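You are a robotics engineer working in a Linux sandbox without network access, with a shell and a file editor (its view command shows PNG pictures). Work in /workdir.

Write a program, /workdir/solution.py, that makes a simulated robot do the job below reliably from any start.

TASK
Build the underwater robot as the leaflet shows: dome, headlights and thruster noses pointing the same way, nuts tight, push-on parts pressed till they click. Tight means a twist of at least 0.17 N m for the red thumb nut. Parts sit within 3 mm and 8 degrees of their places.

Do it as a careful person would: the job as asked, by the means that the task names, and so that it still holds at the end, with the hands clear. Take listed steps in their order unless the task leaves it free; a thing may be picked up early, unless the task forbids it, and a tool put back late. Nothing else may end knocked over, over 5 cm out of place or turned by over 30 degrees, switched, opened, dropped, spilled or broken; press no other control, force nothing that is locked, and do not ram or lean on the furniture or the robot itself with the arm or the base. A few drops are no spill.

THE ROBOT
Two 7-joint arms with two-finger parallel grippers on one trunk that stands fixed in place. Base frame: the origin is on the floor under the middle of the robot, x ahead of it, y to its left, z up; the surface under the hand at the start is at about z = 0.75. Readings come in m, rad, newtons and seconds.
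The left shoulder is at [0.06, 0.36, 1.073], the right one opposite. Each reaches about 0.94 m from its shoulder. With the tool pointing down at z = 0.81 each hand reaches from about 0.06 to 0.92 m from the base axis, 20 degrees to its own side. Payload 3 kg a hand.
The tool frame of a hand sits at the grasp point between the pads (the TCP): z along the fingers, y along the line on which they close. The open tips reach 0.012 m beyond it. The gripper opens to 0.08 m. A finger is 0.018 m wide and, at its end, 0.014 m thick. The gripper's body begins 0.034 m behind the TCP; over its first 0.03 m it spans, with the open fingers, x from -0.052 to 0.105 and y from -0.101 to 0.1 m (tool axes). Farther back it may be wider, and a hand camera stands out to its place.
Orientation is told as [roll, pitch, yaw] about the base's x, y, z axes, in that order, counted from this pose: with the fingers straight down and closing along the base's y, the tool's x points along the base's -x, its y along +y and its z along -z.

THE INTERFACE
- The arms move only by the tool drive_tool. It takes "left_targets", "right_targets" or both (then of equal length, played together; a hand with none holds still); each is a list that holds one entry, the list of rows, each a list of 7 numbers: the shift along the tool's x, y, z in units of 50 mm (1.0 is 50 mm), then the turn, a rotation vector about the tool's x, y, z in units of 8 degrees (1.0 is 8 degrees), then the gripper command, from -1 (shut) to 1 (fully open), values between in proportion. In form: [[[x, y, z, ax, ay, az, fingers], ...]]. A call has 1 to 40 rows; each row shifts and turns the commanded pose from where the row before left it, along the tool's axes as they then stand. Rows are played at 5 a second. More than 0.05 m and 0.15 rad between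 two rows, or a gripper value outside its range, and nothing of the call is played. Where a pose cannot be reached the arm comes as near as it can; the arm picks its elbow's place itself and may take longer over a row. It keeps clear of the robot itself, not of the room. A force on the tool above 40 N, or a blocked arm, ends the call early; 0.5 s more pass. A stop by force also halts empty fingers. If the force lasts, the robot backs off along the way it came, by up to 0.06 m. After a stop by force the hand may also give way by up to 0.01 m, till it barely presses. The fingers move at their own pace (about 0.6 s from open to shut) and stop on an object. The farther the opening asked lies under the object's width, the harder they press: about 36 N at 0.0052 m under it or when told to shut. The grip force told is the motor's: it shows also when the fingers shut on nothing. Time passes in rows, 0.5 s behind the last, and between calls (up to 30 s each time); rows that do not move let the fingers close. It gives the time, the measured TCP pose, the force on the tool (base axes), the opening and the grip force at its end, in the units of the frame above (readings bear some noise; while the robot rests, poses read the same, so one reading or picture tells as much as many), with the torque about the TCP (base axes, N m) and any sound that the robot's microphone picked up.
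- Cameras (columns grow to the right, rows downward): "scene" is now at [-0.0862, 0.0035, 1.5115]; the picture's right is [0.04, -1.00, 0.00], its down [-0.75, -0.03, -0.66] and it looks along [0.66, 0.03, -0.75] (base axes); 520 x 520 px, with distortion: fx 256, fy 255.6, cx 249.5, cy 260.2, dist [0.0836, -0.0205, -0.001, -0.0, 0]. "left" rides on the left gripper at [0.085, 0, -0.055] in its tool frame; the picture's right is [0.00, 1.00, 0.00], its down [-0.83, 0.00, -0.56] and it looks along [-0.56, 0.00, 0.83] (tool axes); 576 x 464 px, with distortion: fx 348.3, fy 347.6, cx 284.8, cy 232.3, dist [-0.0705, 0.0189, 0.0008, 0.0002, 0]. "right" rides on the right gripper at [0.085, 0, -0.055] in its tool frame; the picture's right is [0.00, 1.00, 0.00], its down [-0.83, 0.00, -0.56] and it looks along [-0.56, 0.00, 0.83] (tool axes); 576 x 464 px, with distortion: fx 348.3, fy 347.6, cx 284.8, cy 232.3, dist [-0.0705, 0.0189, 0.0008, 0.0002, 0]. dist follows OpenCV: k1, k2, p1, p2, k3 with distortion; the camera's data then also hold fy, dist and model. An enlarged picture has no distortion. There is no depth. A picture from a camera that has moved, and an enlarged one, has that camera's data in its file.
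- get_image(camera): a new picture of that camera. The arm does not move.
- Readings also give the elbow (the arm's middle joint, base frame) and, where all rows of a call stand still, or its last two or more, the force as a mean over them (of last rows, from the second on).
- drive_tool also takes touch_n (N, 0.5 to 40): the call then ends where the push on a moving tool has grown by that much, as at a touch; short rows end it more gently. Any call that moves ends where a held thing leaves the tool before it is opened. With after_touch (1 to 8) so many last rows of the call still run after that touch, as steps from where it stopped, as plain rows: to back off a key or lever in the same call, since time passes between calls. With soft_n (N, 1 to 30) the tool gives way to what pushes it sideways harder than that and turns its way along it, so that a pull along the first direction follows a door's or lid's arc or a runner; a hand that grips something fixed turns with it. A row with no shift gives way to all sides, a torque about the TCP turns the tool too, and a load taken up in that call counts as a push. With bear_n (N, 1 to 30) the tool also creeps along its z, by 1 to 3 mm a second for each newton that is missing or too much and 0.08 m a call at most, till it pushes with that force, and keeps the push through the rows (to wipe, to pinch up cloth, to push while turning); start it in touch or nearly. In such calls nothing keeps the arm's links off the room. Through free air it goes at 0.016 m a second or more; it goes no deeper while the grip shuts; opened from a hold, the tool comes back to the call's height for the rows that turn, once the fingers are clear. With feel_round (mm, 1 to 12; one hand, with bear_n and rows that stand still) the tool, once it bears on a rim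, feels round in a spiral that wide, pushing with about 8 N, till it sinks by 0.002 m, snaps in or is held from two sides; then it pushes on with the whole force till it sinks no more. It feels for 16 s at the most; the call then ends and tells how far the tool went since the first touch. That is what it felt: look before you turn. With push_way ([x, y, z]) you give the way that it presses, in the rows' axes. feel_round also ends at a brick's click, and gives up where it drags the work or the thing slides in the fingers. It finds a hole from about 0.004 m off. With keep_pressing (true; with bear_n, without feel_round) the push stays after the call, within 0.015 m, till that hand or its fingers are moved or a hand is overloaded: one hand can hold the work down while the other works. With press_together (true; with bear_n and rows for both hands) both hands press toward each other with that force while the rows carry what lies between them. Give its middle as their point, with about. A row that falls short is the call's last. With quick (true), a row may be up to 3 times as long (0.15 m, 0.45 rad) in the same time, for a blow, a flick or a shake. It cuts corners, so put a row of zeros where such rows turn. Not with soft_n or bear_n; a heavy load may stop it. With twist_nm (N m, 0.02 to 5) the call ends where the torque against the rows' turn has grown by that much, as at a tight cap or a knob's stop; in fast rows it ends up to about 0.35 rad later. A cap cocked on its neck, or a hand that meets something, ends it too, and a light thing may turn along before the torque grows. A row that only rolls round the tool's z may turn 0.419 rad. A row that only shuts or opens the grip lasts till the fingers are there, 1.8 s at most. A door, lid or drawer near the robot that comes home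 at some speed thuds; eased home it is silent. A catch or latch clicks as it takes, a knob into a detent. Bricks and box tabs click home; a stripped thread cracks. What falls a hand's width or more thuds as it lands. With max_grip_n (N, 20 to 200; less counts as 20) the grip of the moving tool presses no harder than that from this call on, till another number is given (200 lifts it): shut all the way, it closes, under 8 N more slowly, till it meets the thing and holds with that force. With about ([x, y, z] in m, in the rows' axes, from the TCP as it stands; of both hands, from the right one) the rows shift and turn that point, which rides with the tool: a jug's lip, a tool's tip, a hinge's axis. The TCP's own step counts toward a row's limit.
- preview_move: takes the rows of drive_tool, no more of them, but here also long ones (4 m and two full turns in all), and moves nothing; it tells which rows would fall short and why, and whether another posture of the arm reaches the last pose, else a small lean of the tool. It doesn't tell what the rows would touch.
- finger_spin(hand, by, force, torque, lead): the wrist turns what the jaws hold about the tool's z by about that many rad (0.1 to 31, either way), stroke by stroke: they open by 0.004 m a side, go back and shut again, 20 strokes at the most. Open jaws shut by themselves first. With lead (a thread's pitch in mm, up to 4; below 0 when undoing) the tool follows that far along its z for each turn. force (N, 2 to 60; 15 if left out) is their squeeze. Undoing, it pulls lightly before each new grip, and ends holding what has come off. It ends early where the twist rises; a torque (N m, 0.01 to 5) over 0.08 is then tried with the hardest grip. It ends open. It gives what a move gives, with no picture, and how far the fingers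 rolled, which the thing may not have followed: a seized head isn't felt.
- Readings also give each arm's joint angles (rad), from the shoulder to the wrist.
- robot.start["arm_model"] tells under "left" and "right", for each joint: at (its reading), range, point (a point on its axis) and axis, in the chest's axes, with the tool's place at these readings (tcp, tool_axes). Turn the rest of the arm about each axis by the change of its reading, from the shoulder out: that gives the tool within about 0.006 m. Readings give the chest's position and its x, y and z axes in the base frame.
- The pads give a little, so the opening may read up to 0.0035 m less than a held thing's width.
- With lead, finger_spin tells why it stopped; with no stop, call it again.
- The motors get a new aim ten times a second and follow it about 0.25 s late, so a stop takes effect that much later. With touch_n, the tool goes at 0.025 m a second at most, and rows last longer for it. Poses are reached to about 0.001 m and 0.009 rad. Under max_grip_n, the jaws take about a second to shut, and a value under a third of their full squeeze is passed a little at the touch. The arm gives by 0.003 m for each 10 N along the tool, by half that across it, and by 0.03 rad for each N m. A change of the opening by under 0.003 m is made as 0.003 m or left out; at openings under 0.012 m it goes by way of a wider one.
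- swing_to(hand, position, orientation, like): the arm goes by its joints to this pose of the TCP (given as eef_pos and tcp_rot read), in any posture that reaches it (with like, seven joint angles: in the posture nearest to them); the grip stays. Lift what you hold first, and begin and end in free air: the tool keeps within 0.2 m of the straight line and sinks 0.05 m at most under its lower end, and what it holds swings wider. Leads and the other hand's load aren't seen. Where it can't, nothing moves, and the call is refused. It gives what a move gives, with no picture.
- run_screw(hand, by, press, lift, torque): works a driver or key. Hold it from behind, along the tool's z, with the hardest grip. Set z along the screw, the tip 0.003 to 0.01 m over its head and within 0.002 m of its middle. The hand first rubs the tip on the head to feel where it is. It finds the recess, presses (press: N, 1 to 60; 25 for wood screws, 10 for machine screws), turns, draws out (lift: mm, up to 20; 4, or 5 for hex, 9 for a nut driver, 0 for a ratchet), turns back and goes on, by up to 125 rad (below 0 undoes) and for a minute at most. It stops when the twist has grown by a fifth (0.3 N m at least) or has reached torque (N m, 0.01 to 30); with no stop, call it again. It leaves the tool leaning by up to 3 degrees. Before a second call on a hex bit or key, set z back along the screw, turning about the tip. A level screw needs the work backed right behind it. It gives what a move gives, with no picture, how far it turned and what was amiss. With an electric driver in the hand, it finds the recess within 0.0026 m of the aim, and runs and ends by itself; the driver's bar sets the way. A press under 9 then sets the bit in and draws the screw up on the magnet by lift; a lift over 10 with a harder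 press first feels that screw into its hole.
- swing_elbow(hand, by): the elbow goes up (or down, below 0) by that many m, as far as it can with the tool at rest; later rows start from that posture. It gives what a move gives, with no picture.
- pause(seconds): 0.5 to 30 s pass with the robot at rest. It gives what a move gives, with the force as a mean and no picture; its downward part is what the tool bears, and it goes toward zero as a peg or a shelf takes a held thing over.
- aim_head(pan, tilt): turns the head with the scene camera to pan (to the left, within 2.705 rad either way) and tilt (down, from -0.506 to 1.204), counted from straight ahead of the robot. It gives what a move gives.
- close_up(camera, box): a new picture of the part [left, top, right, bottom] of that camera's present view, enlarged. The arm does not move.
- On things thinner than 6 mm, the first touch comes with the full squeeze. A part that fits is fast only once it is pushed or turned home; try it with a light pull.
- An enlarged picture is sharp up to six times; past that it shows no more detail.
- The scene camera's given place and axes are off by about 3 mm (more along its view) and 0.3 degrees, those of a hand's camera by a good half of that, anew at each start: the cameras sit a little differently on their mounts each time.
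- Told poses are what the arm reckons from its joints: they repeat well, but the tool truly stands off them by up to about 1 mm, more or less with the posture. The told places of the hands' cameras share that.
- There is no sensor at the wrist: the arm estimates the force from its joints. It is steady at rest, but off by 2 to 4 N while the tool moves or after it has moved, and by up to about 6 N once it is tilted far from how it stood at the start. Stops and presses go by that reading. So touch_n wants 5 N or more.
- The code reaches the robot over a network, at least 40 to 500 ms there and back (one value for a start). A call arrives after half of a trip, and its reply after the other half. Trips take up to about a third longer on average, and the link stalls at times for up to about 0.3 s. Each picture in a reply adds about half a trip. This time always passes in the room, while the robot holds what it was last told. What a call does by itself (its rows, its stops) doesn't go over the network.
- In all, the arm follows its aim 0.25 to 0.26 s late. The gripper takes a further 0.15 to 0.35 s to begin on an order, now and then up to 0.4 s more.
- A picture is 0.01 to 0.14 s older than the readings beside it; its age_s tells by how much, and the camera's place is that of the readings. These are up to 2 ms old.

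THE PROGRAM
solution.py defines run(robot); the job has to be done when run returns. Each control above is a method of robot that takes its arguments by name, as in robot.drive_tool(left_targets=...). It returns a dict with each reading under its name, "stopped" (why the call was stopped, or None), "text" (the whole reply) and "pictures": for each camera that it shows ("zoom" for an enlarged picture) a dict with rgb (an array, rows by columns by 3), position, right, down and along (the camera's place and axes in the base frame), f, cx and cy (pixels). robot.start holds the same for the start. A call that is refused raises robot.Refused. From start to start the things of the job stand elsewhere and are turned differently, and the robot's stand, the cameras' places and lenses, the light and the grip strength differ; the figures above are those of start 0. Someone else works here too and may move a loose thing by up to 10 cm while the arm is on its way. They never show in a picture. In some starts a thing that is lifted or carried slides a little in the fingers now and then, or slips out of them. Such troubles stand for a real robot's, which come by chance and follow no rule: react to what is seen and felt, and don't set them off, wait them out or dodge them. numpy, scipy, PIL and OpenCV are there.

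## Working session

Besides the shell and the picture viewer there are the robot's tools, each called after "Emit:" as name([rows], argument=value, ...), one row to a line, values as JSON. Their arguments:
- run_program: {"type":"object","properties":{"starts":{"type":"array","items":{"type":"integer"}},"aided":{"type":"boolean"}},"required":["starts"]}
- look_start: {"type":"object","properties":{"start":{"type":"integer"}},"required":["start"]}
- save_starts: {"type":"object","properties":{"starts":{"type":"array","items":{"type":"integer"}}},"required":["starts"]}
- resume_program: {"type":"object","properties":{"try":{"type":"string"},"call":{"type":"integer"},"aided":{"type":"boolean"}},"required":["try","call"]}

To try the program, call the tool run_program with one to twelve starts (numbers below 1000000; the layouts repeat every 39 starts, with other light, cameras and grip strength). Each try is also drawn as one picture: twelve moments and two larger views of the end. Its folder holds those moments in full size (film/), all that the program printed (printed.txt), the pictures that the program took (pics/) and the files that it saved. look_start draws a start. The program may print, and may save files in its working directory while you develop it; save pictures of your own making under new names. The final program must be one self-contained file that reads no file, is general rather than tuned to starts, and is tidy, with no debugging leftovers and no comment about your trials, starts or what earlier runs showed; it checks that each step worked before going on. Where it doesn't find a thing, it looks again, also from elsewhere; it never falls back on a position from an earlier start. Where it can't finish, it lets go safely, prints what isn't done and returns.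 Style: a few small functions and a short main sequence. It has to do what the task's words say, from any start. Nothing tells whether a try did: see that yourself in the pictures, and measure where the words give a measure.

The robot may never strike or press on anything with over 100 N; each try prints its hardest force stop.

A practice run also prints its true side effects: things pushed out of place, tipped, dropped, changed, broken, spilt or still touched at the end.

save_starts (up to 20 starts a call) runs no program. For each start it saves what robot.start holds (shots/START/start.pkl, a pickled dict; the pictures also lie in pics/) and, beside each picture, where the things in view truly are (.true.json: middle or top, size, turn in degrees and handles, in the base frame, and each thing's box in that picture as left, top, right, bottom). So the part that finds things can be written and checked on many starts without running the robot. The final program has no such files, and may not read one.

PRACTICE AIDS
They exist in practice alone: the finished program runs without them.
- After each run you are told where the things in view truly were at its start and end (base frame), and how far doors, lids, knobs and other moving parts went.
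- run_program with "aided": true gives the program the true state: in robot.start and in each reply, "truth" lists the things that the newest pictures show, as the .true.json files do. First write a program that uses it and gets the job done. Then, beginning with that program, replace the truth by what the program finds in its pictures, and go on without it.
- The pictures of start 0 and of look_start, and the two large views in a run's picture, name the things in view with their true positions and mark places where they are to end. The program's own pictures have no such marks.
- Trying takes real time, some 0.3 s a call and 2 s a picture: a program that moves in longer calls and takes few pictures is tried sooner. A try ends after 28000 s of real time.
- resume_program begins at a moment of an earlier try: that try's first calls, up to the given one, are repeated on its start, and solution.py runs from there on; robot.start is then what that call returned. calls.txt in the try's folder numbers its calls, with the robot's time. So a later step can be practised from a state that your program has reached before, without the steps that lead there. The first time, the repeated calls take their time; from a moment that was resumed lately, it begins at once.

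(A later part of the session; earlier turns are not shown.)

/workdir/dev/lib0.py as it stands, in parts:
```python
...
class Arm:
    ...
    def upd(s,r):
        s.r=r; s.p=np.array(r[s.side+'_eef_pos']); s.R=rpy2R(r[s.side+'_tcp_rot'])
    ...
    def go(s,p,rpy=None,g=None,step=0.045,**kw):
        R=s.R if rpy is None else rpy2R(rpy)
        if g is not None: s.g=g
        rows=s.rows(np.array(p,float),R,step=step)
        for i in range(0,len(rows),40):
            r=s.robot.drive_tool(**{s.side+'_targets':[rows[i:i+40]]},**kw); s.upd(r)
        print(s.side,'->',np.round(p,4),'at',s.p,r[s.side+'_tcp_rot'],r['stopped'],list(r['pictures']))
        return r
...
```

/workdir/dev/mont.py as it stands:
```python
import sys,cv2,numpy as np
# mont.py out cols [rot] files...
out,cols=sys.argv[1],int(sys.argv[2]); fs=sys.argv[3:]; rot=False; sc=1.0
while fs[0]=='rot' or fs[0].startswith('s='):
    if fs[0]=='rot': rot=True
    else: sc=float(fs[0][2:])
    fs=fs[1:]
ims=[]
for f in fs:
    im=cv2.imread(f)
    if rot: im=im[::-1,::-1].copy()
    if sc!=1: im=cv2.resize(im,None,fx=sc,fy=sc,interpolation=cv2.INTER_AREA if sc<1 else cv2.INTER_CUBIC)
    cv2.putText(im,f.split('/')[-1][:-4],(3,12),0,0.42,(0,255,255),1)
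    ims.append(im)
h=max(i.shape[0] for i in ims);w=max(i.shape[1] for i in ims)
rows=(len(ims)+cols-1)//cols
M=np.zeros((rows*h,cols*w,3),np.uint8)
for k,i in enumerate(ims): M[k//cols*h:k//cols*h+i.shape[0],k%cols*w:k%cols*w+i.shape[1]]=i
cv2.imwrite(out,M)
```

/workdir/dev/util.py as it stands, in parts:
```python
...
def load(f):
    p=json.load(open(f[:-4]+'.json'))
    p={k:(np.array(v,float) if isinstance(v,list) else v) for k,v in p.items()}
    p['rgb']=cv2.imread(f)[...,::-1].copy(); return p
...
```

View /workdir/pics/a.png

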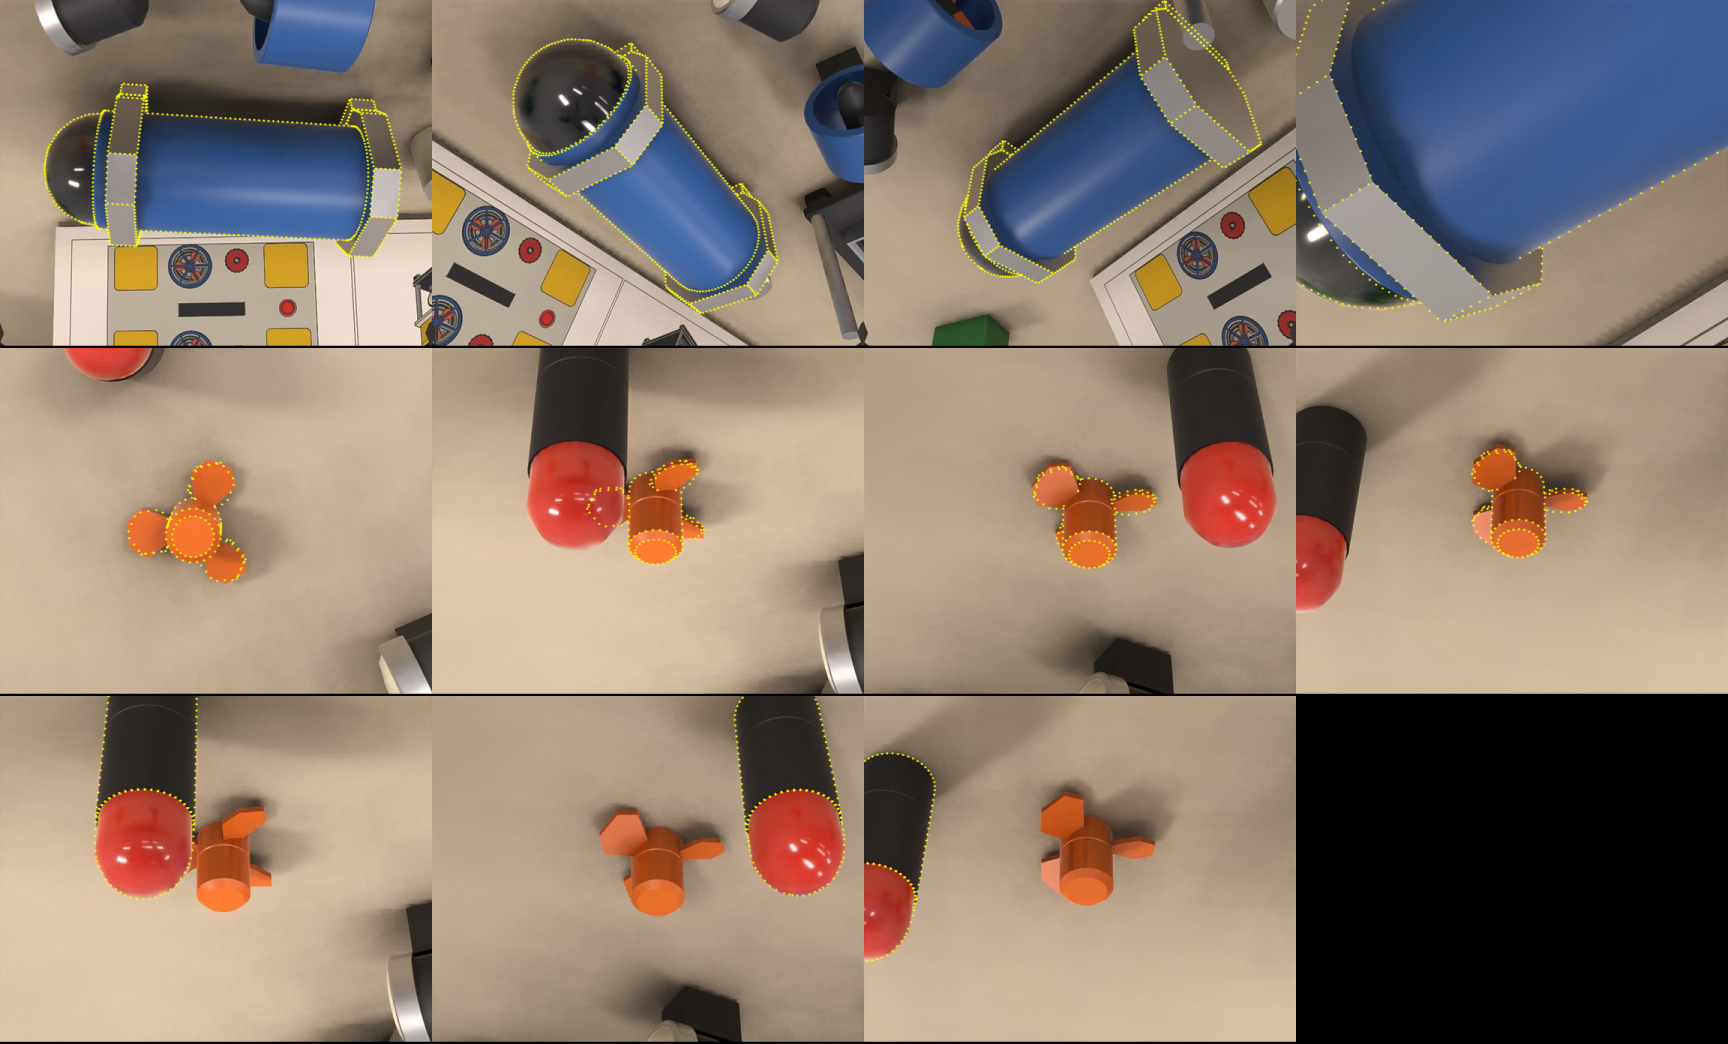

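```bash
cd /workdir; python3 - <<'E'
import json,numpy as np
for s in range(20):
    o=[]
    for t in json.load(open(f'shots/{s}/pics/000_scene.true.json'))['things']:
        c=np.array(t['centre']); d=[np.hypot(c[0]-.06,c[1]-y) for y in (-.36,.36)]
        if min(d)>0.785 and t['name']!='vehicle frame': o.append(f"{t['name'].split()[-1][:4]} {'RL'[np.argmin(d)]}{min(d):.3f}")
    print(s,', '.join(o))
E
cat dev/lib0.py > solution.py; cat >> solution.py <<'E'
def run(robot):
    L,R=Arm(robot,'left'),Arm(robot,'right')
    def look(A,p,rpy):
        A.go(p,rpy); A.upd(robot.pause(seconds=0.8)); robot.get_image(camera=A.side)
    L.go([0.5,0.42,1.12],[0,0,0])
    look(R,[0.66,-0.17,1.13],[0,0.2,0])
    look(R,[0.72,-0.28,1.1],[0,0.2,1.57])
    R.go([0.5,-0.42,1.12],[0,0,0])
    look(L,[0.66,0.25,1.13],[0,0.2,0])
    look(L,[0.72,0.36,1.1],[0,0.2,-1.57])
E
```

```text
0 hull R0.826, deck L0.866, weig R0.872, pack R0.853
1 hull R0.866
2 hull R0.879, thru R0.789
3 hull R0.826, deck L0.853
4 hull R0.820, weig R0.891, pack R0.847
5 hull R0.843, deck L0.849, pack R0.796
6 hull R0.811
7 hull R0.816
8 hull R0.877, weig R0.804
9 hull R0.881, weig R0.831, pack R0.831
10 hull R0.810, deck L0.819
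11 hull R0.847, deck L0.822, weig R0.787
12 hull R0.826
13 hull R0.851, deck L0.823
14 hull R0.890, deck L0.788
15 hull R0.828, deck L0.807
16 hull R0.847, pack R0.795
17 hull R0.835, weig R0.793, pack R0.801
18 hull R0.860, pack R0.804
19 hull R0.821, deck L0.786, head R0.792
```

Emit:
run_program(starts=[1,2,3,5,7,9,10,12,14,15,17,19], aided=true)

```text
start 1: the program ran to its end; ended at 24 s after 14 calls; force stops 0; side effects: none; picture: runs/008_start1/film.png
truly, at the start (base frame, m): vehicle frame middle [0.783, 0.077, 0.794], turned -89.0 degrees; pressure hull middle [0.911, -0.199, 0.779], turned -66.0 degrees; vehicle deck middle [0.816, 0.356, 0.767], turned -94.0 degrees; ballast weight middle [0.776, -0.068, 0.764], turned -103.0 degrees; ballast weight middle [0.795, -0.14, 0.764], turned -96.0 degrees; battery pack middle [0.796, -0.293, 0.768], turned -107.0 degrees; thruster middle [0.666, 0.005, 0.774], turned -127.0 degrees; headlight middle [0.714, -0.222, 0.769], turned -125.0 degrees; red thumb nut middle [0.658, -0.082, 0.757], turned -75.0 degrees; propeller middle [0.704, -0.15, 0.759], turned -81.0 degrees; propeller guard middle [0.616, 0.165, 0.764], turned -110.0 degrees; float middle [0.684, 0.243, 0.766], turned -88.0 degrees; float middle [0.598, 0.293, 0.766], turned -105.0 degrees; thruster middle [0.6, -0.138, 0.774], turned -85.0 degrees; headlight middle [0.599, -0.228, 0.769], turned -90.0 degrees; red thumb nut middle [0.718, -0.073, 0.757], turned -116.0 degrees
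truly, at the end (base frame, m): vehicle frame middle [0.783, 0.077, 0.794], turned -89.0 degrees; pressure hull middle [0.911, -0.199, 0.779], turned -66.0 degrees; vehicle deck middle [0.816, 0.356, 0.767], turned -94.0 degrees; ballast weight middle [0.776, -0.068, 0.764], turned -103.0 degrees; ballast weight middle [0.795, -0.14, 0.764], turned -96.0 degrees; battery pack middle [0.796, -0.293, 0.768], turned -107.0 degrees; thruster middle [0.666, 0.005, 0.774], turned -127.0 degrees; headlight middle [0.714, -0.222, 0.769], turned -125.0 degrees; red thumb nut middle [0.658, -0.082, 0.757], turned -75.0 degrees; propeller middle [0.704, -0.15, 0.759], turned -81.0 degrees; propeller guard middle [0.616, 0.165, 0.764], turned -110.0 degrees; float middle [0.684, 0.243, 0.766], turned -88.0 degrees; float middle [0.598, 0.293, 0.766], turned -105.0 degrees; thruster middle [0.6, -0.138, 0.774], turned -85.0 degrees; headlight middle [0.599, -0.228, 0.769], turned -90.0 degrees; red thumb nut middle [0.718, -0.073, 0.757], turned -116.0 degrees
left -> [0.5  0.42 1.12] at [0.5    0.4207 1.1205] [-0.007, -0.002, 0.0] None []
right -> [ 0.66 -0.17  1.13] at [ 0.6595 -0.1697  1.1298] [-0.006, 0.201, 0.0] None []
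right -> [ 0.72 -0.28  1.1 ] at [ 0.7198 -0.28    1.0989] [0.002, 0.195, 1.573] None []
right -> [ 0.5  -0.42  1.12] at [ 0.4997 -0.4197  1.1198] [0.0, 0.0, -0.002] None []
left -> [0.66 0.25 1.13] at [0.6598 0.2495 1.1281] [0.009, 0.204, 0.002] None []
left -> [0.72 0.36 1.1 ] at [0.7201 0.3597 1.1009] [-0.002, 0.204, -1.571] None []

start 2: the program ran to its end; ended at 22 s after 14 calls; force stops 0; side effects: none; picture: runs/008_start2/film.png
truly, at the start (base frame, m): vehicle frame middle [0.752, 0.096, 0.794], turned -91.0 degrees; pressure hull middle [0.889, -0.068, 0.779], turned -69.0 degrees; vehicle deck middle [0.838, 0.392, 0.767], turned -107.0 degrees; ballast weight middle [0.719, -0.055, 0.764], turned -76.0 degrees; ballast weight middle [0.772, -0.17, 0.764], turned -96.0 degrees; battery pack middle [0.791, -0.326, 0.768], turned -106.0 degrees; thruster middle [0.775, -0.109, 0.774], turned -115.0 degrees; headlight middle [0.72, -0.174, 0.769], turned -70.0 degrees; red thumb nut middle [0.634, -0.089, 0.757], turned -97.0 degrees; propeller middle [0.665, -0.221, 0.759], turned -83.0 degrees; propeller guard middle [0.609, 0.184, 0.764], turned -96.0 degrees; float middle [0.641, 0.256, 0.766], turned -92.0 degrees; float middle [0.669, 0.334, 0.766], turned -77.0 degrees; thruster middle [0.831, -0.194, 0.774], turned -97.0 degrees; headlight middle [0.587, -0.287, 0.769], turned -83.0 degrees; red thumb nut middle [0.659, -0.15, 0.757], turned -93.0 degrees
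truly, at the end (base frame, m): vehicle frame middle [0.752, 0.096, 0.794], turned -91.0 degrees; pressure hull middle [0.889, -0.068, 0.779], turned -69.0 degrees; vehicle deck middle [0.838, 0.392, 0.767], turned -107.0 degrees; ballast weight middle [0.719, -0.055, 0.764], turned -76.0 degrees; ballast weight middle [0.772, -0.17, 0.764], turned -96.0 degrees; battery pack middle [0.791, -0.326, 0.768], turned -106.0 degrees; thruster middle [0.775, -0.109, 0.774], turned -115.0 degrees; headlight middle [0.72, -0.174, 0.769], turned -70.0 degrees; red thumb nut middle [0.634, -0.089, 0.757], turned -97.0 degrees; propeller middle [0.665, -0.221, 0.759], turned -83.0 degrees; propeller guard middle [0.609, 0.184, 0.764], turned -96.0 degrees; float middle [0.641, 0.256, 0.766], turned -92.0 degrees; float middle [0.669, 0.334, 0.766], turned -77.0 degrees; thruster middle [0.831, -0.194, 0.774], turned -97.0 degrees; headlight middle [0.587, -0.287, 0.769], turned -83.0 degrees; red thumb nut middle [0.659, -0.15, 0.757], turned -93.0 degrees
left -> [0.5  0.42 1.12] at [0.4992 0.4205 1.1194] [-0.003, -0.002, -0.001] None []
right -> [ 0.66 -0.17  1.13] at [ 0.6594 -0.1698  1.1295] [-0.002, 0.199, 0.002] None []
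right -> [ 0.72 -0.28  1.1 ] at [ 0.7201 -0.2794  1.1001] [-0.002, 0.197, 1.569] None []
right -> [ 0.5  -0.42  1.12] at [ 0.5    -0.4202  1.1212] [0.0, 0.003, -0.004] None []
left -> [0.66 0.25 1.13] at [0.6601 0.2496 1.1303] [0.003, 0.201, 0.001] None []
left -> [0.72 0.36 1.1 ] at [0.7204 0.3597 1.0996] [-0.007, 0.202, -1.572] None []

start 3: the program ran to its end; ended at 24 s after 14 calls; force stops 0; side effects: none; picture: runs/008_start3/film.png
truly, at the start (base frame, m): vehicle frame middle [0.797, 0.072, 0.794], turned -96.0 degrees; pressure hull middle [0.87, -0.196, 0.779], turned -70.0 degrees; vehicle deck middle [0.913, 0.335, 0.767], turned -90.0 degrees; ballast weight middle [0.764, -0.098, 0.764], turned -86.0 degrees; ballast weight middle [0.771, -0.165, 0.764], turned -105.0 degrees; battery pack middle [0.822, -0.341, 0.768], turned -84.0 degrees; thruster middle [0.71, -0.1, 0.774], turned -116.0 degrees; headlight middle [0.744, -0.26, 0.769], turned -104.0 degrees; red thumb nut middle [0.625, -0.092, 0.757], turned -79.0 degrees; propeller middle [0.67, -0.223, 0.759], turned -82.0 degrees; propeller guard middle [0.669, 0.173, 0.764], turned -112.0 degrees; float middle [0.788, 0.264, 0.766], turned -52.0 degrees; float middle [0.778, 0.371, 0.766], turned -61.0 degrees; thruster middle [0.713, -0.165, 0.774], turned -104.0 degrees; headlight middle [0.745, -0.311, 0.769], turned -123.0 degrees; red thumb nut middle [0.609, -0.138, 0.757], turned -80.0 degrees
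truly, at the end (base frame, m): vehicle frame middle [0.797, 0.072, 0.794], turned -96.0 degrees; pressure hull middle [0.87, -0.196, 0.779], turned -70.0 degrees; vehicle deck middle [0.913, 0.335, 0.767], turned -90.0 degrees; ballast weight middle [0.764, -0.098, 0.764], turned -86.0 degrees; ballast weight middle [0.771, -0.165, 0.764], turned -105.0 degrees; battery pack middle [0.822, -0.341, 0.768], turned -84.0 degrees; thruster middle [0.71, -0.1, 0.774], turned -116.0 degrees; headlight middle [0.744, -0.26, 0.769], turned -104.0 degrees; red thumb nut middle [0.625, -0.092, 0.757], turned -79.0 degrees; propeller middle [0.67, -0.223, 0.759], turned -82.0 degrees; propeller guard middle [0.669, 0.173, 0.764], turned -112.0 degrees; float middle [0.788, 0.264, 0.766], turned -52.0 degrees; float middle [0.778, 0.371, 0.766], turned -61.0 degrees; thruster middle [0.713, -0.165, 0.774], turned -104.0 degrees; headlight middle [0.745, -0.311, 0.769], turned -123.0 degrees; red thumb nut middle [0.609, -0.138, 0.757], turned -80.0 degrees
left -> [0.5  0.42 1.12] at [0.4995 0.4198 1.1204] [0.0, 0.0, -0.002] None []
right -> [ 0.66 -0.17  1.13] at [ 0.6597 -0.171   1.1308] [-0.002, 0.201, 0.003] None []
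right -> [ 0.72 -0.28  1.1 ] at [ 0.7195 -0.2799  1.1   ] [0.002, 0.199, 1.566] None []
right -> [ 0.5  -0.42  1.12] at [ 0.5011 -0.4191  1.1192] [-0.005, -0.003, -0.002] None []
left -> [0.66 0.25 1.13] at [0.6603 0.2518 1.1301] [-0.002, 0.202, 0.005] None []
left -> [0.72 0.36 1.1 ] at [0.7205 0.3603 1.1016] [0.005, 0.204, -1.571] None []

start 5: the program ran to its end; ended at 26 s after 14 calls; force stops 0; side effects: none; picture: runs/008_start5/film.png
truly, at the start (base frame, m): vehicle frame middle [0.824, 0.088, 0.794], turned -95.0 degrees; pressure hull middle [0.874, -0.141, 0.779], turned -94.0 degrees; vehicle deck middle [0.909, 0.357, 0.767], turned -68.0 degrees; ballast weight middle [0.795, -0.088, 0.764], turned -65.0 degrees; ballast weight middle [0.771, -0.155, 0.764], turned -128.0 degrees; battery pack middle [0.854, -0.305, 0.768], turned -76.0 degrees; thruster middle [0.593, -0.071, 0.774], turned -124.0 degrees; headlight middle [0.803, -0.278, 0.769], turned -102.0 degrees; red thumb nut middle [0.702, 0.026, 0.757], turned -122.0 degrees; propeller middle [0.593, -0.184, 0.759], turned -103.0 degrees; propeller guard middle [0.629, 0.147, 0.764], turned -97.0 degrees; float middle [0.656, 0.235, 0.766], turned -90.0 degrees; float middle [0.682, 0.321, 0.766], turned -115.0 degrees; thruster middle [0.716, -0.084, 0.774], turned -68.0 degrees; headlight middle [0.798, -0.329, 0.769], turned -108.0 degrees; red thumb nut middle [0.749, -0.212, 0.757], turned -129.0 degrees
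truly, at the end (base frame, m): vehicle frame middle [0.824, 0.088, 0.794], turned -95.0 degrees; pressure hull middle [0.874, -0.141, 0.779], turned -94.0 degrees; vehicle deck middle [0.909, 0.357, 0.767], turned -68.0 degrees; ballast weight middle [0.795, -0.088, 0.764], turned -65.0 degrees; ballast weight middle [0.771, -0.155, 0.764], turned -128.0 degrees; battery pack middle [0.854, -0.305, 0.768], turned -76.0 degrees; thruster middle [0.593, -0.071, 0.774], turned -124.0 degrees; headlight middle [0.803, -0.278, 0.769], turned -102.0 degrees; red thumb nut middle [0.702, 0.026, 0.757], turned -122.0 degrees; propeller middle [0.593, -0.184, 0.759], turned -103.0 degrees; propeller guard middle [0.629, 0.147, 0.764], turned -97.0 degrees; float middle [0.656, 0.235, 0.766], turned -90.0 degrees; float middle [0.682, 0.321, 0.766], turned -115.0 degrees; thruster middle [0.716, -0.084, 0.774], turned -68.0 degrees; headlight middle [0.798, -0.329, 0.769], turned -108.0 degrees; red thumb nut middle [0.749, -0.212, 0.757], turned -129.0 degrees
left -> [0.5  0.42 1.12] at [0.5001 0.4197 1.1201] [-0.003, -0.002, 0.0] None []
right -> [ 0.66 -0.17  1.13] at [ 0.6597 -0.1696  1.13  ] [0.004, 0.201, 0.004] None []
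right -> [ 0.72 -0.28  1.1 ] at [ 0.7196 -0.2801  1.1013] [0.0, 0.206, 1.573] None []
right -> [ 0.5  -0.42  1.12] at [ 0.5001 -0.4202  1.1193] [0.003, 0.0, 0.004] None []
left -> [0.66 0.25 1.13] at [0.6599 0.2503 1.1286] [0.005, 0.203, 0.002] None []
left -> [0.72 0.36 1.1 ] at [0.7203 0.3603 1.0997] [-0.005, 0.197, -1.575] None []

start 7: the program ran to its end; ended at 21 s after 14 calls; force stops 0; side effects: none; picture: runs/008_start7/film.png
truly, at the start (base frame, m): vehicle frame middle [0.824, 0.085, 0.794], turned -96.0 degrees; pressure hull middle [0.85, -0.154, 0.779], turned -82.0 degrees; vehicle deck middle [0.829, 0.368, 0.767], turned -93.0 degrees; ballast weight middle [0.712, -0.04, 0.764], turned -86.0 degrees; ballast weight middle [0.771, -0.103, 0.764], turned -70.0 degrees; battery pack middle [0.803, -0.285, 0.768], turned -115.0 degrees; thruster middle [0.656, -0.027, 0.774], turned -102.0 degrees; headlight middle [0.582, -0.133, 0.769], turned -99.0 degrees; red thumb nut middle [0.592, -0.015, 0.757], turned -118.0 degrees; propeller middle [0.594, -0.204, 0.759], turned -73.0 degrees; propeller guard middle [0.695, 0.171, 0.764], turned -86.0 degrees; float middle [0.653, 0.247, 0.766], turned -83.0 degrees; float middle [0.665, 0.328, 0.766], turned -114.0 degrees; thruster middle [0.764, -0.156, 0.774], turned -70.0 degrees; headlight middle [0.699, -0.345, 0.769], turned -86.0 degrees; red thumb nut middle [0.768, -0.217, 0.757], turned -120.0 degrees
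truly, at the end (base frame, m): vehicle frame middle [0.824, 0.085, 0.794], turned -96.0 degrees; pressure hull middle [0.85, -0.154, 0.779], turned -82.0 degrees; vehicle deck middle [0.829, 0.368, 0.767], turned -93.0 degrees; ballast weight middle [0.712, -0.04, 0.764], turned -86.0 degrees; ballast weight middle [0.771, -0.103, 0.764], turned -70.0 degrees; battery pack middle [0.803, -0.285, 0.768], turned -115.0 degrees; thruster middle [0.656, -0.027, 0.774], turned -102.0 degrees; headlight middle [0.582, -0.133, 0.769], turned -99.0 degrees; red thumb nut middle [0.592, -0.015, 0.757], turned -118.0 degrees; propeller middle [0.594, -0.204, 0.759], turned -73.0 degrees; propeller guard middle [0.695, 0.171, 0.764], turned -86.0 degrees; float middle [0.653, 0.247, 0.766], turned -83.0 degrees; float middle [0.665, 0.328, 0.766], turned -114.0 degrees; thruster middle [0.764, -0.156, 0.774], turned -70.0 degrees; headlight middle [0.699, -0.345, 0.769], turned -86.0 degrees; red thumb nut middle [0.768, -0.217, 0.757], turned -120.0 degrees
left -> [0.5  0.42 1.12] at [0.4997 0.4202 1.1198] [-0.004, -0.003, -0.002] None []
right -> [ 0.66 -0.17  1.13] at [ 0.6597 -0.1694  1.13  ] [0.0, 0.201, 0.003] None []
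right -> [ 0.72 -0.28  1.1 ] at [ 0.7204 -0.2797  1.1006] [0.0, 0.201, 1.572] None []
right -> [ 0.5  -0.42  1.12] at [ 0.4997 -0.4194  1.1194] [0.0, -0.01, -0.003] None []
left -> [0.66 0.25 1.13] at [0.6608 0.2504 1.1289] [0.007, 0.206, 0.002] None []
left -> [0.72 0.36 1.1 ] at [0.7202 0.36   1.1003] [-0.003, 0.199, -1.571] None []

start 9: the program ran to its end; ended at 23 s after 14 calls; force stops 0; side effects: none; picture: runs/008_start9/film.png
truly, at the start (base frame, m): vehicle frame middle [0.795, 0.095, 0.794], turned -92.0 degrees; pressure hull middle [0.925, -0.195, 0.779], turned -83.0 degrees; vehicle deck middle [0.816, 0.361, 0.767], turned -87.0 degrees; ballast weight middle [0.842, -0.079, 0.764], turned -57.0 degrees; ballast weight middle [0.67, -0.017, 0.764], turned -57.0 degrees; battery pack middle [0.89, -0.314, 0.768], turned -105.0 degrees; thruster middle [0.752, -0.122, 0.774], turned -68.0 degrees; headlight middle [0.772, -0.266, 0.769], turned -56.0 degrees; red thumb nut middle [0.61, -0.075, 0.757], turned -80.0 degrees; propeller middle [0.63, -0.213, 0.759], turned -115.0 degrees; propeller guard middle [0.611, 0.146, 0.764], turned -91.0 degrees; float middle [0.661, 0.257, 0.766], turned -90.0 degrees; float middle [0.648, 0.324, 0.766], turned -84.0 degrees; thruster middle [0.71, -0.189, 0.774], turned -73.0 degrees; headlight middle [0.695, -0.33, 0.769], turned -89.0 degrees; red thumb nut middle [0.739, -0.055, 0.757], turned -97.0 degrees
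truly, at the end (base frame, m): vehicle frame middle [0.795, 0.095, 0.794], turned -92.0 degrees; pressure hull middle [0.925, -0.195, 0.779], turned -83.0 degrees; vehicle deck middle [0.816, 0.361, 0.767], turned -87.0 degrees; ballast weight middle [0.842, -0.079, 0.764], turned -57.0 degrees; ballast weight middle [0.67, -0.017, 0.764], turned -57.0 degrees; battery pack middle [0.89, -0.314, 0.768], turned -105.0 degrees; thruster middle [0.752, -0.122, 0.774], turned -68.0 degrees; headlight middle [0.772, -0.266, 0.769], turned -56.0 degrees; red thumb nut middle [0.61, -0.075, 0.757], turned -80.0 degrees; propeller middle [0.63, -0.213, 0.759], turned -115.0 degrees; propeller guard middle [0.611, 0.146, 0.764], turned -91.0 degrees; float middle [0.661, 0.257, 0.766], turned -90.0 degrees; float middle [0.648, 0.324, 0.766], turned -84.0 degrees; thruster middle [0.71, -0.189, 0.774], turned -73.0 degrees; headlight middle [0.695, -0.33, 0.769], turned -89.0 degrees; red thumb nut middle [0.739, -0.055, 0.757], turned -97.0 degrees
left -> [0.5  0.42 1.12] at [0.4992 0.4203 1.1201] [-0.002, -0.002, 0.0] None []
right -> [ 0.66 -0.17  1.13] at [ 0.6603 -0.1702  1.1302] [-0.003, 0.195, -0.002] None []
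right -> [ 0.72 -0.28  1.1 ] at [ 0.7201 -0.279   1.1001] [0.005, 0.196, 1.574] None []
right -> [ 0.5  -0.42  1.12] at [ 0.4998 -0.4206  1.1188] [0.003, -0.007, -0.001] None []
left -> [0.66 0.25 1.13] at [0.6606 0.2504 1.1304] [0.002, 0.204, 0.002] None []
left -> [0.72 0.36 1.1 ] at [0.7199 0.3595 1.1002] [-0.002, 0.204, -1.572] None []

start 10: the program ran to its end; ended at 22 s after 14 calls; force stops 0; side effects: none; picture: runs/008_start10/film.png
truly, at the start (base frame, m): vehicle frame middle [0.807, 0.074, 0.794], turned -102.0 degrees; pressure hull middle [0.846, -0.165, 0.779], turned -86.0 degrees; vehicle deck middle [0.879, 0.376, 0.767], turned -70.0 degrees; ballast weight middle [0.779, -0.082, 0.764], turned -89.0 degrees; ballast weight middle [0.77, -0.149, 0.764], turned -101.0 degrees; battery pack middle [0.789, -0.309, 0.768], turned -81.0 degrees; thruster middle [0.7, -0.117, 0.774], turned -95.0 degrees; headlight middle [0.729, -0.237, 0.769], turned -114.0 degrees; red thumb nut middle [0.587, -0.065, 0.757], turned -121.0 degrees; propeller middle [0.573, -0.222, 0.759], turned -90.0 degrees; propeller guard middle [0.666, 0.163, 0.764], turned -87.0 degrees; float middle [0.609, 0.235, 0.766], turned -72.0 degrees; float middle [0.724, 0.28, 0.766], turned -68.0 degrees; thruster middle [0.595, -0.167, 0.774], turned -115.0 degrees; headlight middle [0.693, -0.344, 0.769], turned -77.0 degrees; red thumb nut middle [0.678, -0.039, 0.757], turned -125.0 degrees
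truly, at the end (base frame, m): vehicle frame middle [0.807, 0.074, 0.794], turned -102.0 degrees; pressure hull middle [0.846, -0.165, 0.779], turned -86.0 degrees; vehicle deck middle [0.879, 0.376, 0.767], turned -70.0 degrees; ballast weight middle [0.779, -0.082, 0.764], turned -89.0 degrees; ballast weight middle [0.77, -0.149, 0.764], turned -101.0 degrees; battery pack middle [0.789, -0.309, 0.768], turned -81.0 degrees; thruster middle [0.7, -0.117, 0.774], turned -95.0 degrees; headlight middle [0.729, -0.237, 0.769], turned -114.0 degrees; red thumb nut middle [0.587, -0.065, 0.757], turned -121.0 degrees; propeller middle [0.573, -0.222, 0.759], turned -90.0 degrees; propeller guard middle [0.666, 0.163, 0.764], turned -87.0 degrees; float middle [0.609, 0.235, 0.766], turned -72.0 degrees; float middle [0.724, 0.28, 0.766], turned -68.0 degrees; thruster middle [0.595, -0.167, 0.774], turned -115.0 degrees; headlight middle [0.693, -0.344, 0.769], turned -77.0 degrees; red thumb nut middle [0.678, -0.039, 0.757], turned -125.0 degrees
left -> [0.5  0.42 1.12] at [0.5008 0.4201 1.1198] [0.0, 0.0, -0.003] None []
right -> [ 0.66 -0.17  1.13] at [ 0.6599 -0.1696  1.1296] [-0.005, 0.2, 0.0] None []
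right -> [ 0.72 -0.28  1.1 ] at [ 0.7195 -0.2797  1.0994] [0.002, 0.201, 1.571] None []
right -> [ 0.5  -0.42  1.12] at [ 0.4997 -0.4199  1.1186] [0.003, -0.003, -0.004] None []
left -> [0.66 0.25 1.13] at [0.66   0.2504 1.1308] [0.002, 0.202, 0.007] None []
left -> [0.72 0.36 1.1 ] at [0.7198 0.3591 1.1006] [0.007, 0.201, -1.571] None []

start 12: the program ran to its end; ended at 25 s after 14 calls; force stops 0; side effects: none; picture: runs/008_start12/film.png
truly, at the start (base frame, m): vehicle frame middle [0.791, 0.073, 0.794], turned -112.0 degrees; pressure hull middle [0.862, -0.163, 0.779], turned -84.0 degrees; vehicle deck middle [0.818, 0.394, 0.767], turned -95.0 degrees; ballast weight middle [0.792, -0.104, 0.764], turned -81.0 degrees; ballast weight middle [0.782, -0.167, 0.764], turned -75.0 degrees; battery pack middle [0.824, -0.294, 0.768], turned -107.0 degrees; thruster middle [0.634, -0.031, 0.774], turned -115.0 degrees; headlight middle [0.739, -0.258, 0.769], turned -94.0 degrees; red thumb nut middle [0.607, -0.093, 0.757], turned -123.0 degrees; propeller middle [0.649, -0.152, 0.759], turned -73.0 degrees; propeller guard middle [0.61, 0.161, 0.764], turned -95.0 degrees; float middle [0.637, 0.254, 0.766], turned -77.0 degrees; float middle [0.665, 0.326, 0.766], turned -92.0 degrees; thruster middle [0.73, -0.187, 0.774], turned -99.0 degrees; headlight middle [0.745, -0.31, 0.769], turned -93.0 degrees; red thumb nut middle [0.734, -0.134, 0.757], turned -68.0 degrees
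truly, at the end (base frame, m): vehicle frame middle [0.791, 0.073, 0.794], turned -112.0 degrees; pressure hull middle [0.862, -0.163, 0.779], turned -84.0 degrees; vehicle deck middle [0.818, 0.394, 0.767], turned -95.0 degrees; ballast weight middle [0.792, -0.104, 0.764], turned -81.0 degrees; ballast weight middle [0.782, -0.167, 0.764], turned -75.0 degrees; battery pack middle [0.824, -0.294, 0.768], turned -107.0 degrees; thruster middle [0.634, -0.031, 0.774], turned -115.0 degrees; headlight middle [0.739, -0.258, 0.769], turned -94.0 degrees; red thumb nut middle [0.607, -0.093, 0.757], turned -123.0 degrees; propeller middle [0.649, -0.152, 0.759], turned -73.0 degrees; propeller guard middle [0.61, 0.161, 0.764], turned -95.0 degrees; float middle [0.637, 0.254, 0.766], turned -77.0 degrees; float middle [0.665, 0.326, 0.766], turned -92.0 degrees; thruster middle [0.73, -0.187, 0.774], turned -99.0 degrees; headlight middle [0.745, -0.31, 0.769], turned -93.0 degrees; red thumb nut middle [0.734, -0.134, 0.757], turned -68.0 degrees
left -> [0.5  0.42 1.12] at [0.4998 0.4203 1.1198] [-0.004, -0.002, -0.002] None []
right -> [ 0.66 -0.17  1.13] at [ 0.6593 -0.1703  1.1308] [-0.004, 0.202, -0.004] None []
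right -> [ 0.72 -0.28  1.1 ] at [ 0.7207 -0.2802  1.0997] [-0.003, 0.195, 1.573] None []
right -> [ 0.5  -0.42  1.12] at [ 0.4997 -0.4191  1.1197] [-0.002, 0.002, -0.003] None []
left -> [0.66 0.25 1.13] at [0.6603 0.2496 1.1293] [0.007, 0.201, 0.002] None []
left -> [0.72 0.36 1.1 ] at [0.7202 0.3607 1.0999] [-0.004, 0.199, -1.569] None []

start 14: the program ran to its end; ended at 24 s after 14 calls; force stops 0; side effects: none; picture: runs/008_start14/film.png
truly, at the start (base frame, m): vehicle frame middle [0.803, 0.09, 0.794], turned -85.0 degrees; pressure hull middle [0.917, -0.12, 0.779], turned -89.0 degrees; vehicle deck middle [0.848, 0.346, 0.767], turned -78.0 degrees; ballast weight middle [0.668, -0.008, 0.764], turned -80.0 degrees; ballast weight middle [0.787, -0.073, 0.764], turned -105.0 degrees; battery pack middle [0.805, -0.289, 0.768], turned -75.0 degrees; thruster middle [0.591, -0.02, 0.774], turned -112.0 degrees; headlight middle [0.705, -0.225, 0.769], turned -118.0 degrees; red thumb nut middle [0.764, -0.156, 0.757], turned -73.0 degrees; propeller middle [0.694, -0.166, 0.759], turned -74.0 degrees; propeller guard middle [0.674, 0.166, 0.764], turned -59.0 degrees; float middle [0.656, 0.251, 0.766], turned -85.0 degrees; float middle [0.577, 0.248, 0.766], turned -89.0 degrees; thruster middle [0.59, -0.152, 0.774], turned -61.0 degrees; headlight middle [0.781, -0.348, 0.769], turned -127.0 degrees; red thumb nut middle [0.695, -0.106, 0.757], turned -105.0 degrees
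truly, at the end (base frame, m): vehicle frame middle [0.803, 0.09, 0.794], turned -85.0 degrees; pressure hull middle [0.917, -0.12, 0.779], turned -89.0 degrees; vehicle deck middle [0.848, 0.346, 0.767], turned -78.0 degrees; ballast weight middle [0.668, -0.008, 0.764], turned -80.0 degrees; ballast weight middle [0.787, -0.073, 0.764], turned -105.0 degrees; battery pack middle [0.805, -0.289, 0.768], turned -75.0 degrees; thruster middle [0.591, -0.02, 0.774], turned -112.0 degrees; headlight middle [0.705, -0.225, 0.769], turned -118.0 degrees; red thumb nut middle [0.764, -0.156, 0.757], turned -73.0 degrees; propeller middle [0.694, -0.166, 0.759], turned -74.0 degrees; propeller guard middle [0.674, 0.166, 0.764], turned -59.0 degrees; float middle [0.656, 0.251, 0.766], turned -85.0 degrees; float middle [0.577, 0.248, 0.766], turned -89.0 degrees; thruster middle [0.59, -0.152, 0.774], turned -61.0 degrees; headlight middle [0.781, -0.348, 0.769], turned -127.0 degrees; red thumb nut middle [0.695, -0.106, 0.757], turned -105.0 degrees
left -> [0.5  0.42 1.12] at [0.5    0.4206 1.1208] [-0.004, -0.002, -0.002] None []
right -> [ 0.66 -0.17  1.13] at [ 0.6588 -0.1695  1.1308] [-0.002, 0.202, -0.002] None []
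right -> [ 0.72 -0.28  1.1 ] at [ 0.7208 -0.2803  1.0999] [-0.004, 0.199, 1.576] None []
right -> [ 0.5  -0.42  1.12] at [ 0.4992 -0.4199  1.1196] [0.002, 0.002, 0.0] None []
left -> [0.66 0.25 1.13] at [0.6606 0.2506 1.1285] [0.005, 0.201, 0.002] None []
left -> [0.72 0.36 1.1 ] at [0.7205 0.3599 1.101 ] [-0.002, 0.199, -1.576] None []

start 15: the program ran to its end; ended at 21 s after 14 calls; force stops 0; side effects: none; picture: runs/008_start15/film.png
truly, at the start (base frame, m): vehicle frame middle [0.783, 0.063, 0.794], turned -85.0 degrees; pressure hull middle [0.866, -0.171, 0.779], turned -84.0 degrees; vehicle deck middle [0.867, 0.381, 0.767], turned -120.0 degrees; ballast weight middle [0.783, -0.083, 0.764], turned -80.0 degrees; ballast weight middle [0.801, -0.171, 0.764], turned -87.0 degrees; battery pack middle [0.833, -0.319, 0.768], turned -98.0 degrees; thruster middle [0.725, -0.094, 0.774], turned -106.0 degrees; headlight middle [0.731, -0.246, 0.769], turned -91.0 degrees; red thumb nut middle [0.588, 0.012, 0.757], turned -111.0 degrees; propeller middle [0.639, -0.226, 0.759], turned -102.0 degrees; propeller guard middle [0.663, 0.183, 0.764], turned -90.0 degrees; float middle [0.624, 0.252, 0.766], turned -76.0 degrees; float middle [0.696, 0.312, 0.766], turned -76.0 degrees; thruster middle [0.703, -0.169, 0.774], turned -84.0 degrees; headlight middle [0.788, -0.274, 0.769], turned -86.0 degrees; red thumb nut middle [0.614, -0.163, 0.757], turned -85.0 degrees
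truly, at the end (base frame, m): vehicle frame middle [0.783, 0.063, 0.794], turned -85.0 degrees; pressure hull middle [0.866, -0.171, 0.779], turned -84.0 degrees; vehicle deck middle [0.867, 0.381, 0.767], turned -120.0 degrees; ballast weight middle [0.783, -0.083, 0.764], turned -80.0 degrees; ballast weight middle [0.801, -0.171, 0.764], turned -87.0 degrees; battery pack middle [0.833, -0.319, 0.768], turned -98.0 degrees; thruster middle [0.725, -0.094, 0.774], turned -106.0 degrees; headlight middle [0.731, -0.246, 0.769], turned -91.0 degrees; red thumb nut middle [0.588, 0.012, 0.757], turned -111.0 degrees; propeller middle [0.639, -0.226, 0.759], turned -102.0 degrees; propeller guard middle [0.663, 0.183, 0.764], turned -90.0 degrees; float middle [0.624, 0.252, 0.766], turned -76.0 degrees; float middle [0.696, 0.312, 0.766], turned -76.0 degrees; thruster middle [0.703, -0.169, 0.774], turned -84.0 degrees; headlight middle [0.788, -0.274, 0.769], turned -86.0 degrees; red thumb nut middle [0.614, -0.163, 0.757], turned -85.0 degrees
left -> [0.5  0.42 1.12] at [0.4991 0.4209 1.1196] [-0.002, -0.002, 0.0] None []
right -> [ 0.66 -0.17  1.13] at [ 0.6605 -0.17    1.1299] [-0.002, 0.202, -0.002] None []
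right -> [ 0.72 -0.28  1.1 ] at [ 0.7198 -0.2794  1.0997] [0.001, 0.202, 1.576] None []
right -> [ 0.5  -0.42  1.12] at [ 0.5004 -0.42    1.1194] [-0.002, 0.002, -0.002] None []
left -> [0.66 0.25 1.13] at [0.6606 0.2491 1.1302] [0.004, 0.201, 0.001] None []
left -> [0.72 0.36 1.1 ] at [0.7203 0.3593 1.1001] [-0.007, 0.201, -1.57] None []

start 17: the program ran to its end; ended at 23 s after 14 calls; force stops 0; side effects: none; picture: runs/008_start17/film.png
truly, at the start (base frame, m): vehicle frame middle [0.779, 0.079, 0.794], turned -77.0 degrees; pressure hull middle [0.871, -0.162, 0.779], turned -95.0 degrees; vehicle deck middle [0.817, 0.333, 0.767], turned -89.0 degrees; ballast weight middle [0.808, -0.096, 0.764], turned -95.0 degrees; ballast weight middle [0.788, -0.146, 0.764], turned -77.0 degrees; battery pack middle [0.86, -0.311, 0.768], turned -109.0 degrees; thruster middle [0.627, 0.0, 0.774], turned -72.0 degrees; headlight middle [0.715, -0.226, 0.769], turned -71.0 degrees; red thumb nut middle [0.643, -0.092, 0.757], turned -106.0 degrees; propeller middle [0.612, -0.215, 0.759], turned -109.0 degrees; propeller guard middle [0.646, 0.18, 0.764], turned -92.0 degrees; float middle [0.703, 0.252, 0.766], turned -96.0 degrees; float middle [0.627, 0.298, 0.766], turned -69.0 degrees; thruster middle [0.708, -0.155, 0.774], turned -91.0 degrees; headlight middle [0.663, -0.35, 0.769], turned -121.0 degrees; red thumb nut middle [0.576, -0.133, 0.757], turned -81.0 degrees
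truly, at the end (base frame, m): vehicle frame middle [0.779, 0.079, 0.794], turned -77.0 degrees; pressure hull middle [0.871, -0.162, 0.779], turned -95.0 degrees; vehicle deck middle [0.817, 0.333, 0.767], turned -89.0 degrees; ballast weight middle [0.808, -0.096, 0.764], turned -95.0 degrees; ballast weight middle [0.788, -0.146, 0.764], turned -77.0 degrees; battery pack middle [0.86, -0.311, 0.768], turned -109.0 degrees; thruster middle [0.627, 0.0, 0.774], turned -72.0 degrees; headlight middle [0.715, -0.226, 0.769], turned -71.0 degrees; red thumb nut middle [0.643, -0.092, 0.757], turned -106.0 degrees; propeller middle [0.612, -0.215, 0.759], turned -109.0 degrees; propeller guard middle [0.646, 0.18, 0.764], turned -92.0 degrees; float middle [0.703, 0.252, 0.766], turned -96.0 degrees; float middle [0.627, 0.298, 0.766], turned -69.0 degrees; thruster middle [0.708, -0.155, 0.774], turned -91.0 degrees; headlight middle [0.663, -0.35, 0.769], turned -121.0 degrees; red thumb nut middle [0.576, -0.133, 0.757], turned -81.0 degrees
left -> [0.5  0.42 1.12] at [0.4986 0.4206 1.1198] [-0.002, -0.002, -0.002] None []
right -> [ 0.66 -0.17  1.13] at [ 0.6597 -0.1703  1.1298] [0.004, 0.201, -0.002] None []
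right -> [ 0.72 -0.28  1.1 ] at [ 0.7208 -0.2789  1.1007] [-0.002, 0.202, 1.572] None []
right -> [ 0.5  -0.42  1.12] at [ 0.4999 -0.4201  1.1205] [0.0, 0.002, 0.002] None []
left -> [0.66 0.25 1.13] at [0.6623 0.2501 1.1291] [0.006, 0.206, 0.007] None []
left -> [0.72 0.36 1.1 ] at [0.7202 0.3602 1.1007] [0.0, 0.197, -1.574] None []

start 19: the program ran to its end; ended at 29 s after 14 calls; force stops 0; side effects: none; picture: runs/008_start19/film.png
truly, at the start (base frame, m): vehicle frame middle [0.815, 0.078, 0.794], turned -86.0 degrees; pressure hull middle [0.852, -0.144, 0.779], turned -97.0 degrees; vehicle deck middle [0.846, 0.376, 0.767], turned -61.0 degrees; ballast weight middle [0.777, -0.084, 0.764], turned -86.0 degrees; ballast weight middle [0.778, -0.155, 0.764], turned -83.0 degrees; battery pack middle [0.782, -0.28, 0.768], turned -73.0 degrees; thruster middle [0.683, -0.034, 0.774], turned -82.0 degrees; headlight middle [0.712, -0.236, 0.769], turned -105.0 degrees; red thumb nut middle [0.615, -0.077, 0.757], turned -95.0 degrees; propeller middle [0.667, -0.168, 0.759], turned -95.0 degrees; propeller guard middle [0.647, 0.16, 0.764], turned -60.0 degrees; float middle [0.607, 0.24, 0.766], turned -86.0 degrees; float middle [0.691, 0.261, 0.766], turned -104.0 degrees; thruster middle [0.719, -0.168, 0.774], turned -82.0 degrees; headlight middle [0.844, -0.249, 0.769], turned -119.0 degrees; red thumb nut middle [0.616, -0.156, 0.757], turned -97.0 degrees
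truly, at the end (base frame, m): vehicle frame middle [0.815, 0.078, 0.794], turned -86.0 degrees; pressure hull middle [0.852, -0.144, 0.779], turned -97.0 degrees; vehicle deck middle [0.846, 0.376, 0.767], turned -61.0 degrees; ballast weight middle [0.777, -0.084, 0.764], turned -86.0 degrees; ballast weight middle [0.778, -0.155, 0.764], turned -83.0 degrees; battery pack middle [0.782, -0.28, 0.768], turned -73.0 degrees; thruster middle [0.683, -0.034, 0.774], turned -82.0 degrees; headlight middle [0.712, -0.236, 0.769], turned -105.0 degrees; red thumb nut middle [0.615, -0.077, 0.757], turned -95.0 degrees; propeller middle [0.667, -0.168, 0.759], turned -95.0 degrees; propeller guard middle [0.647, 0.16, 0.764], turned -60.0 degrees; float middle [0.607, 0.24, 0.766], turned -86.0 degrees; float middle [0.691, 0.261, 0.766], turned -104.0 degrees; thruster middle [0.719, -0.168, 0.774], turned -82.0 degrees; headlight middle [0.844, -0.249, 0.769], turned -119.0 degrees; red thumb nut middle [0.616, -0.156, 0.757], turned -97.0 degrees
left -> [0.5  0.42 1.12] at [0.5003 0.4203 1.1202] [0.0, 0.0, 0.0] None []
right -> [ 0.66 -0.17  1.13] at [ 0.6598 -0.1705  1.1307] [0.0, 0.199, 0.006] None []
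right -> [ 0.72 -0.28  1.1 ] at [ 0.719  -0.2797  1.0999] [0.002, 0.197, 1.567] None []
right -> [ 0.5  -0.42  1.12] at [ 0.5005 -0.4212  1.1194] [-0.002, -0.002, 0.002] None []
left -> [0.66 0.25 1.13] at [0.6592 0.2509 1.1293] [-0.002, 0.199, -0.003] None []
left -> [0.72 0.36 1.1 ] at [0.72   0.3588 1.0997] [0.0, 0.202, -1.567] None []
```

```bash
cd /workdir; python3 dev/mont.py pics/a.png 4 s=0.75 $(for i in 2 7 9 14; do ls runs/008_start$i/pics/*.png | grep -v /000_; done)
```

```text
(no output)
```

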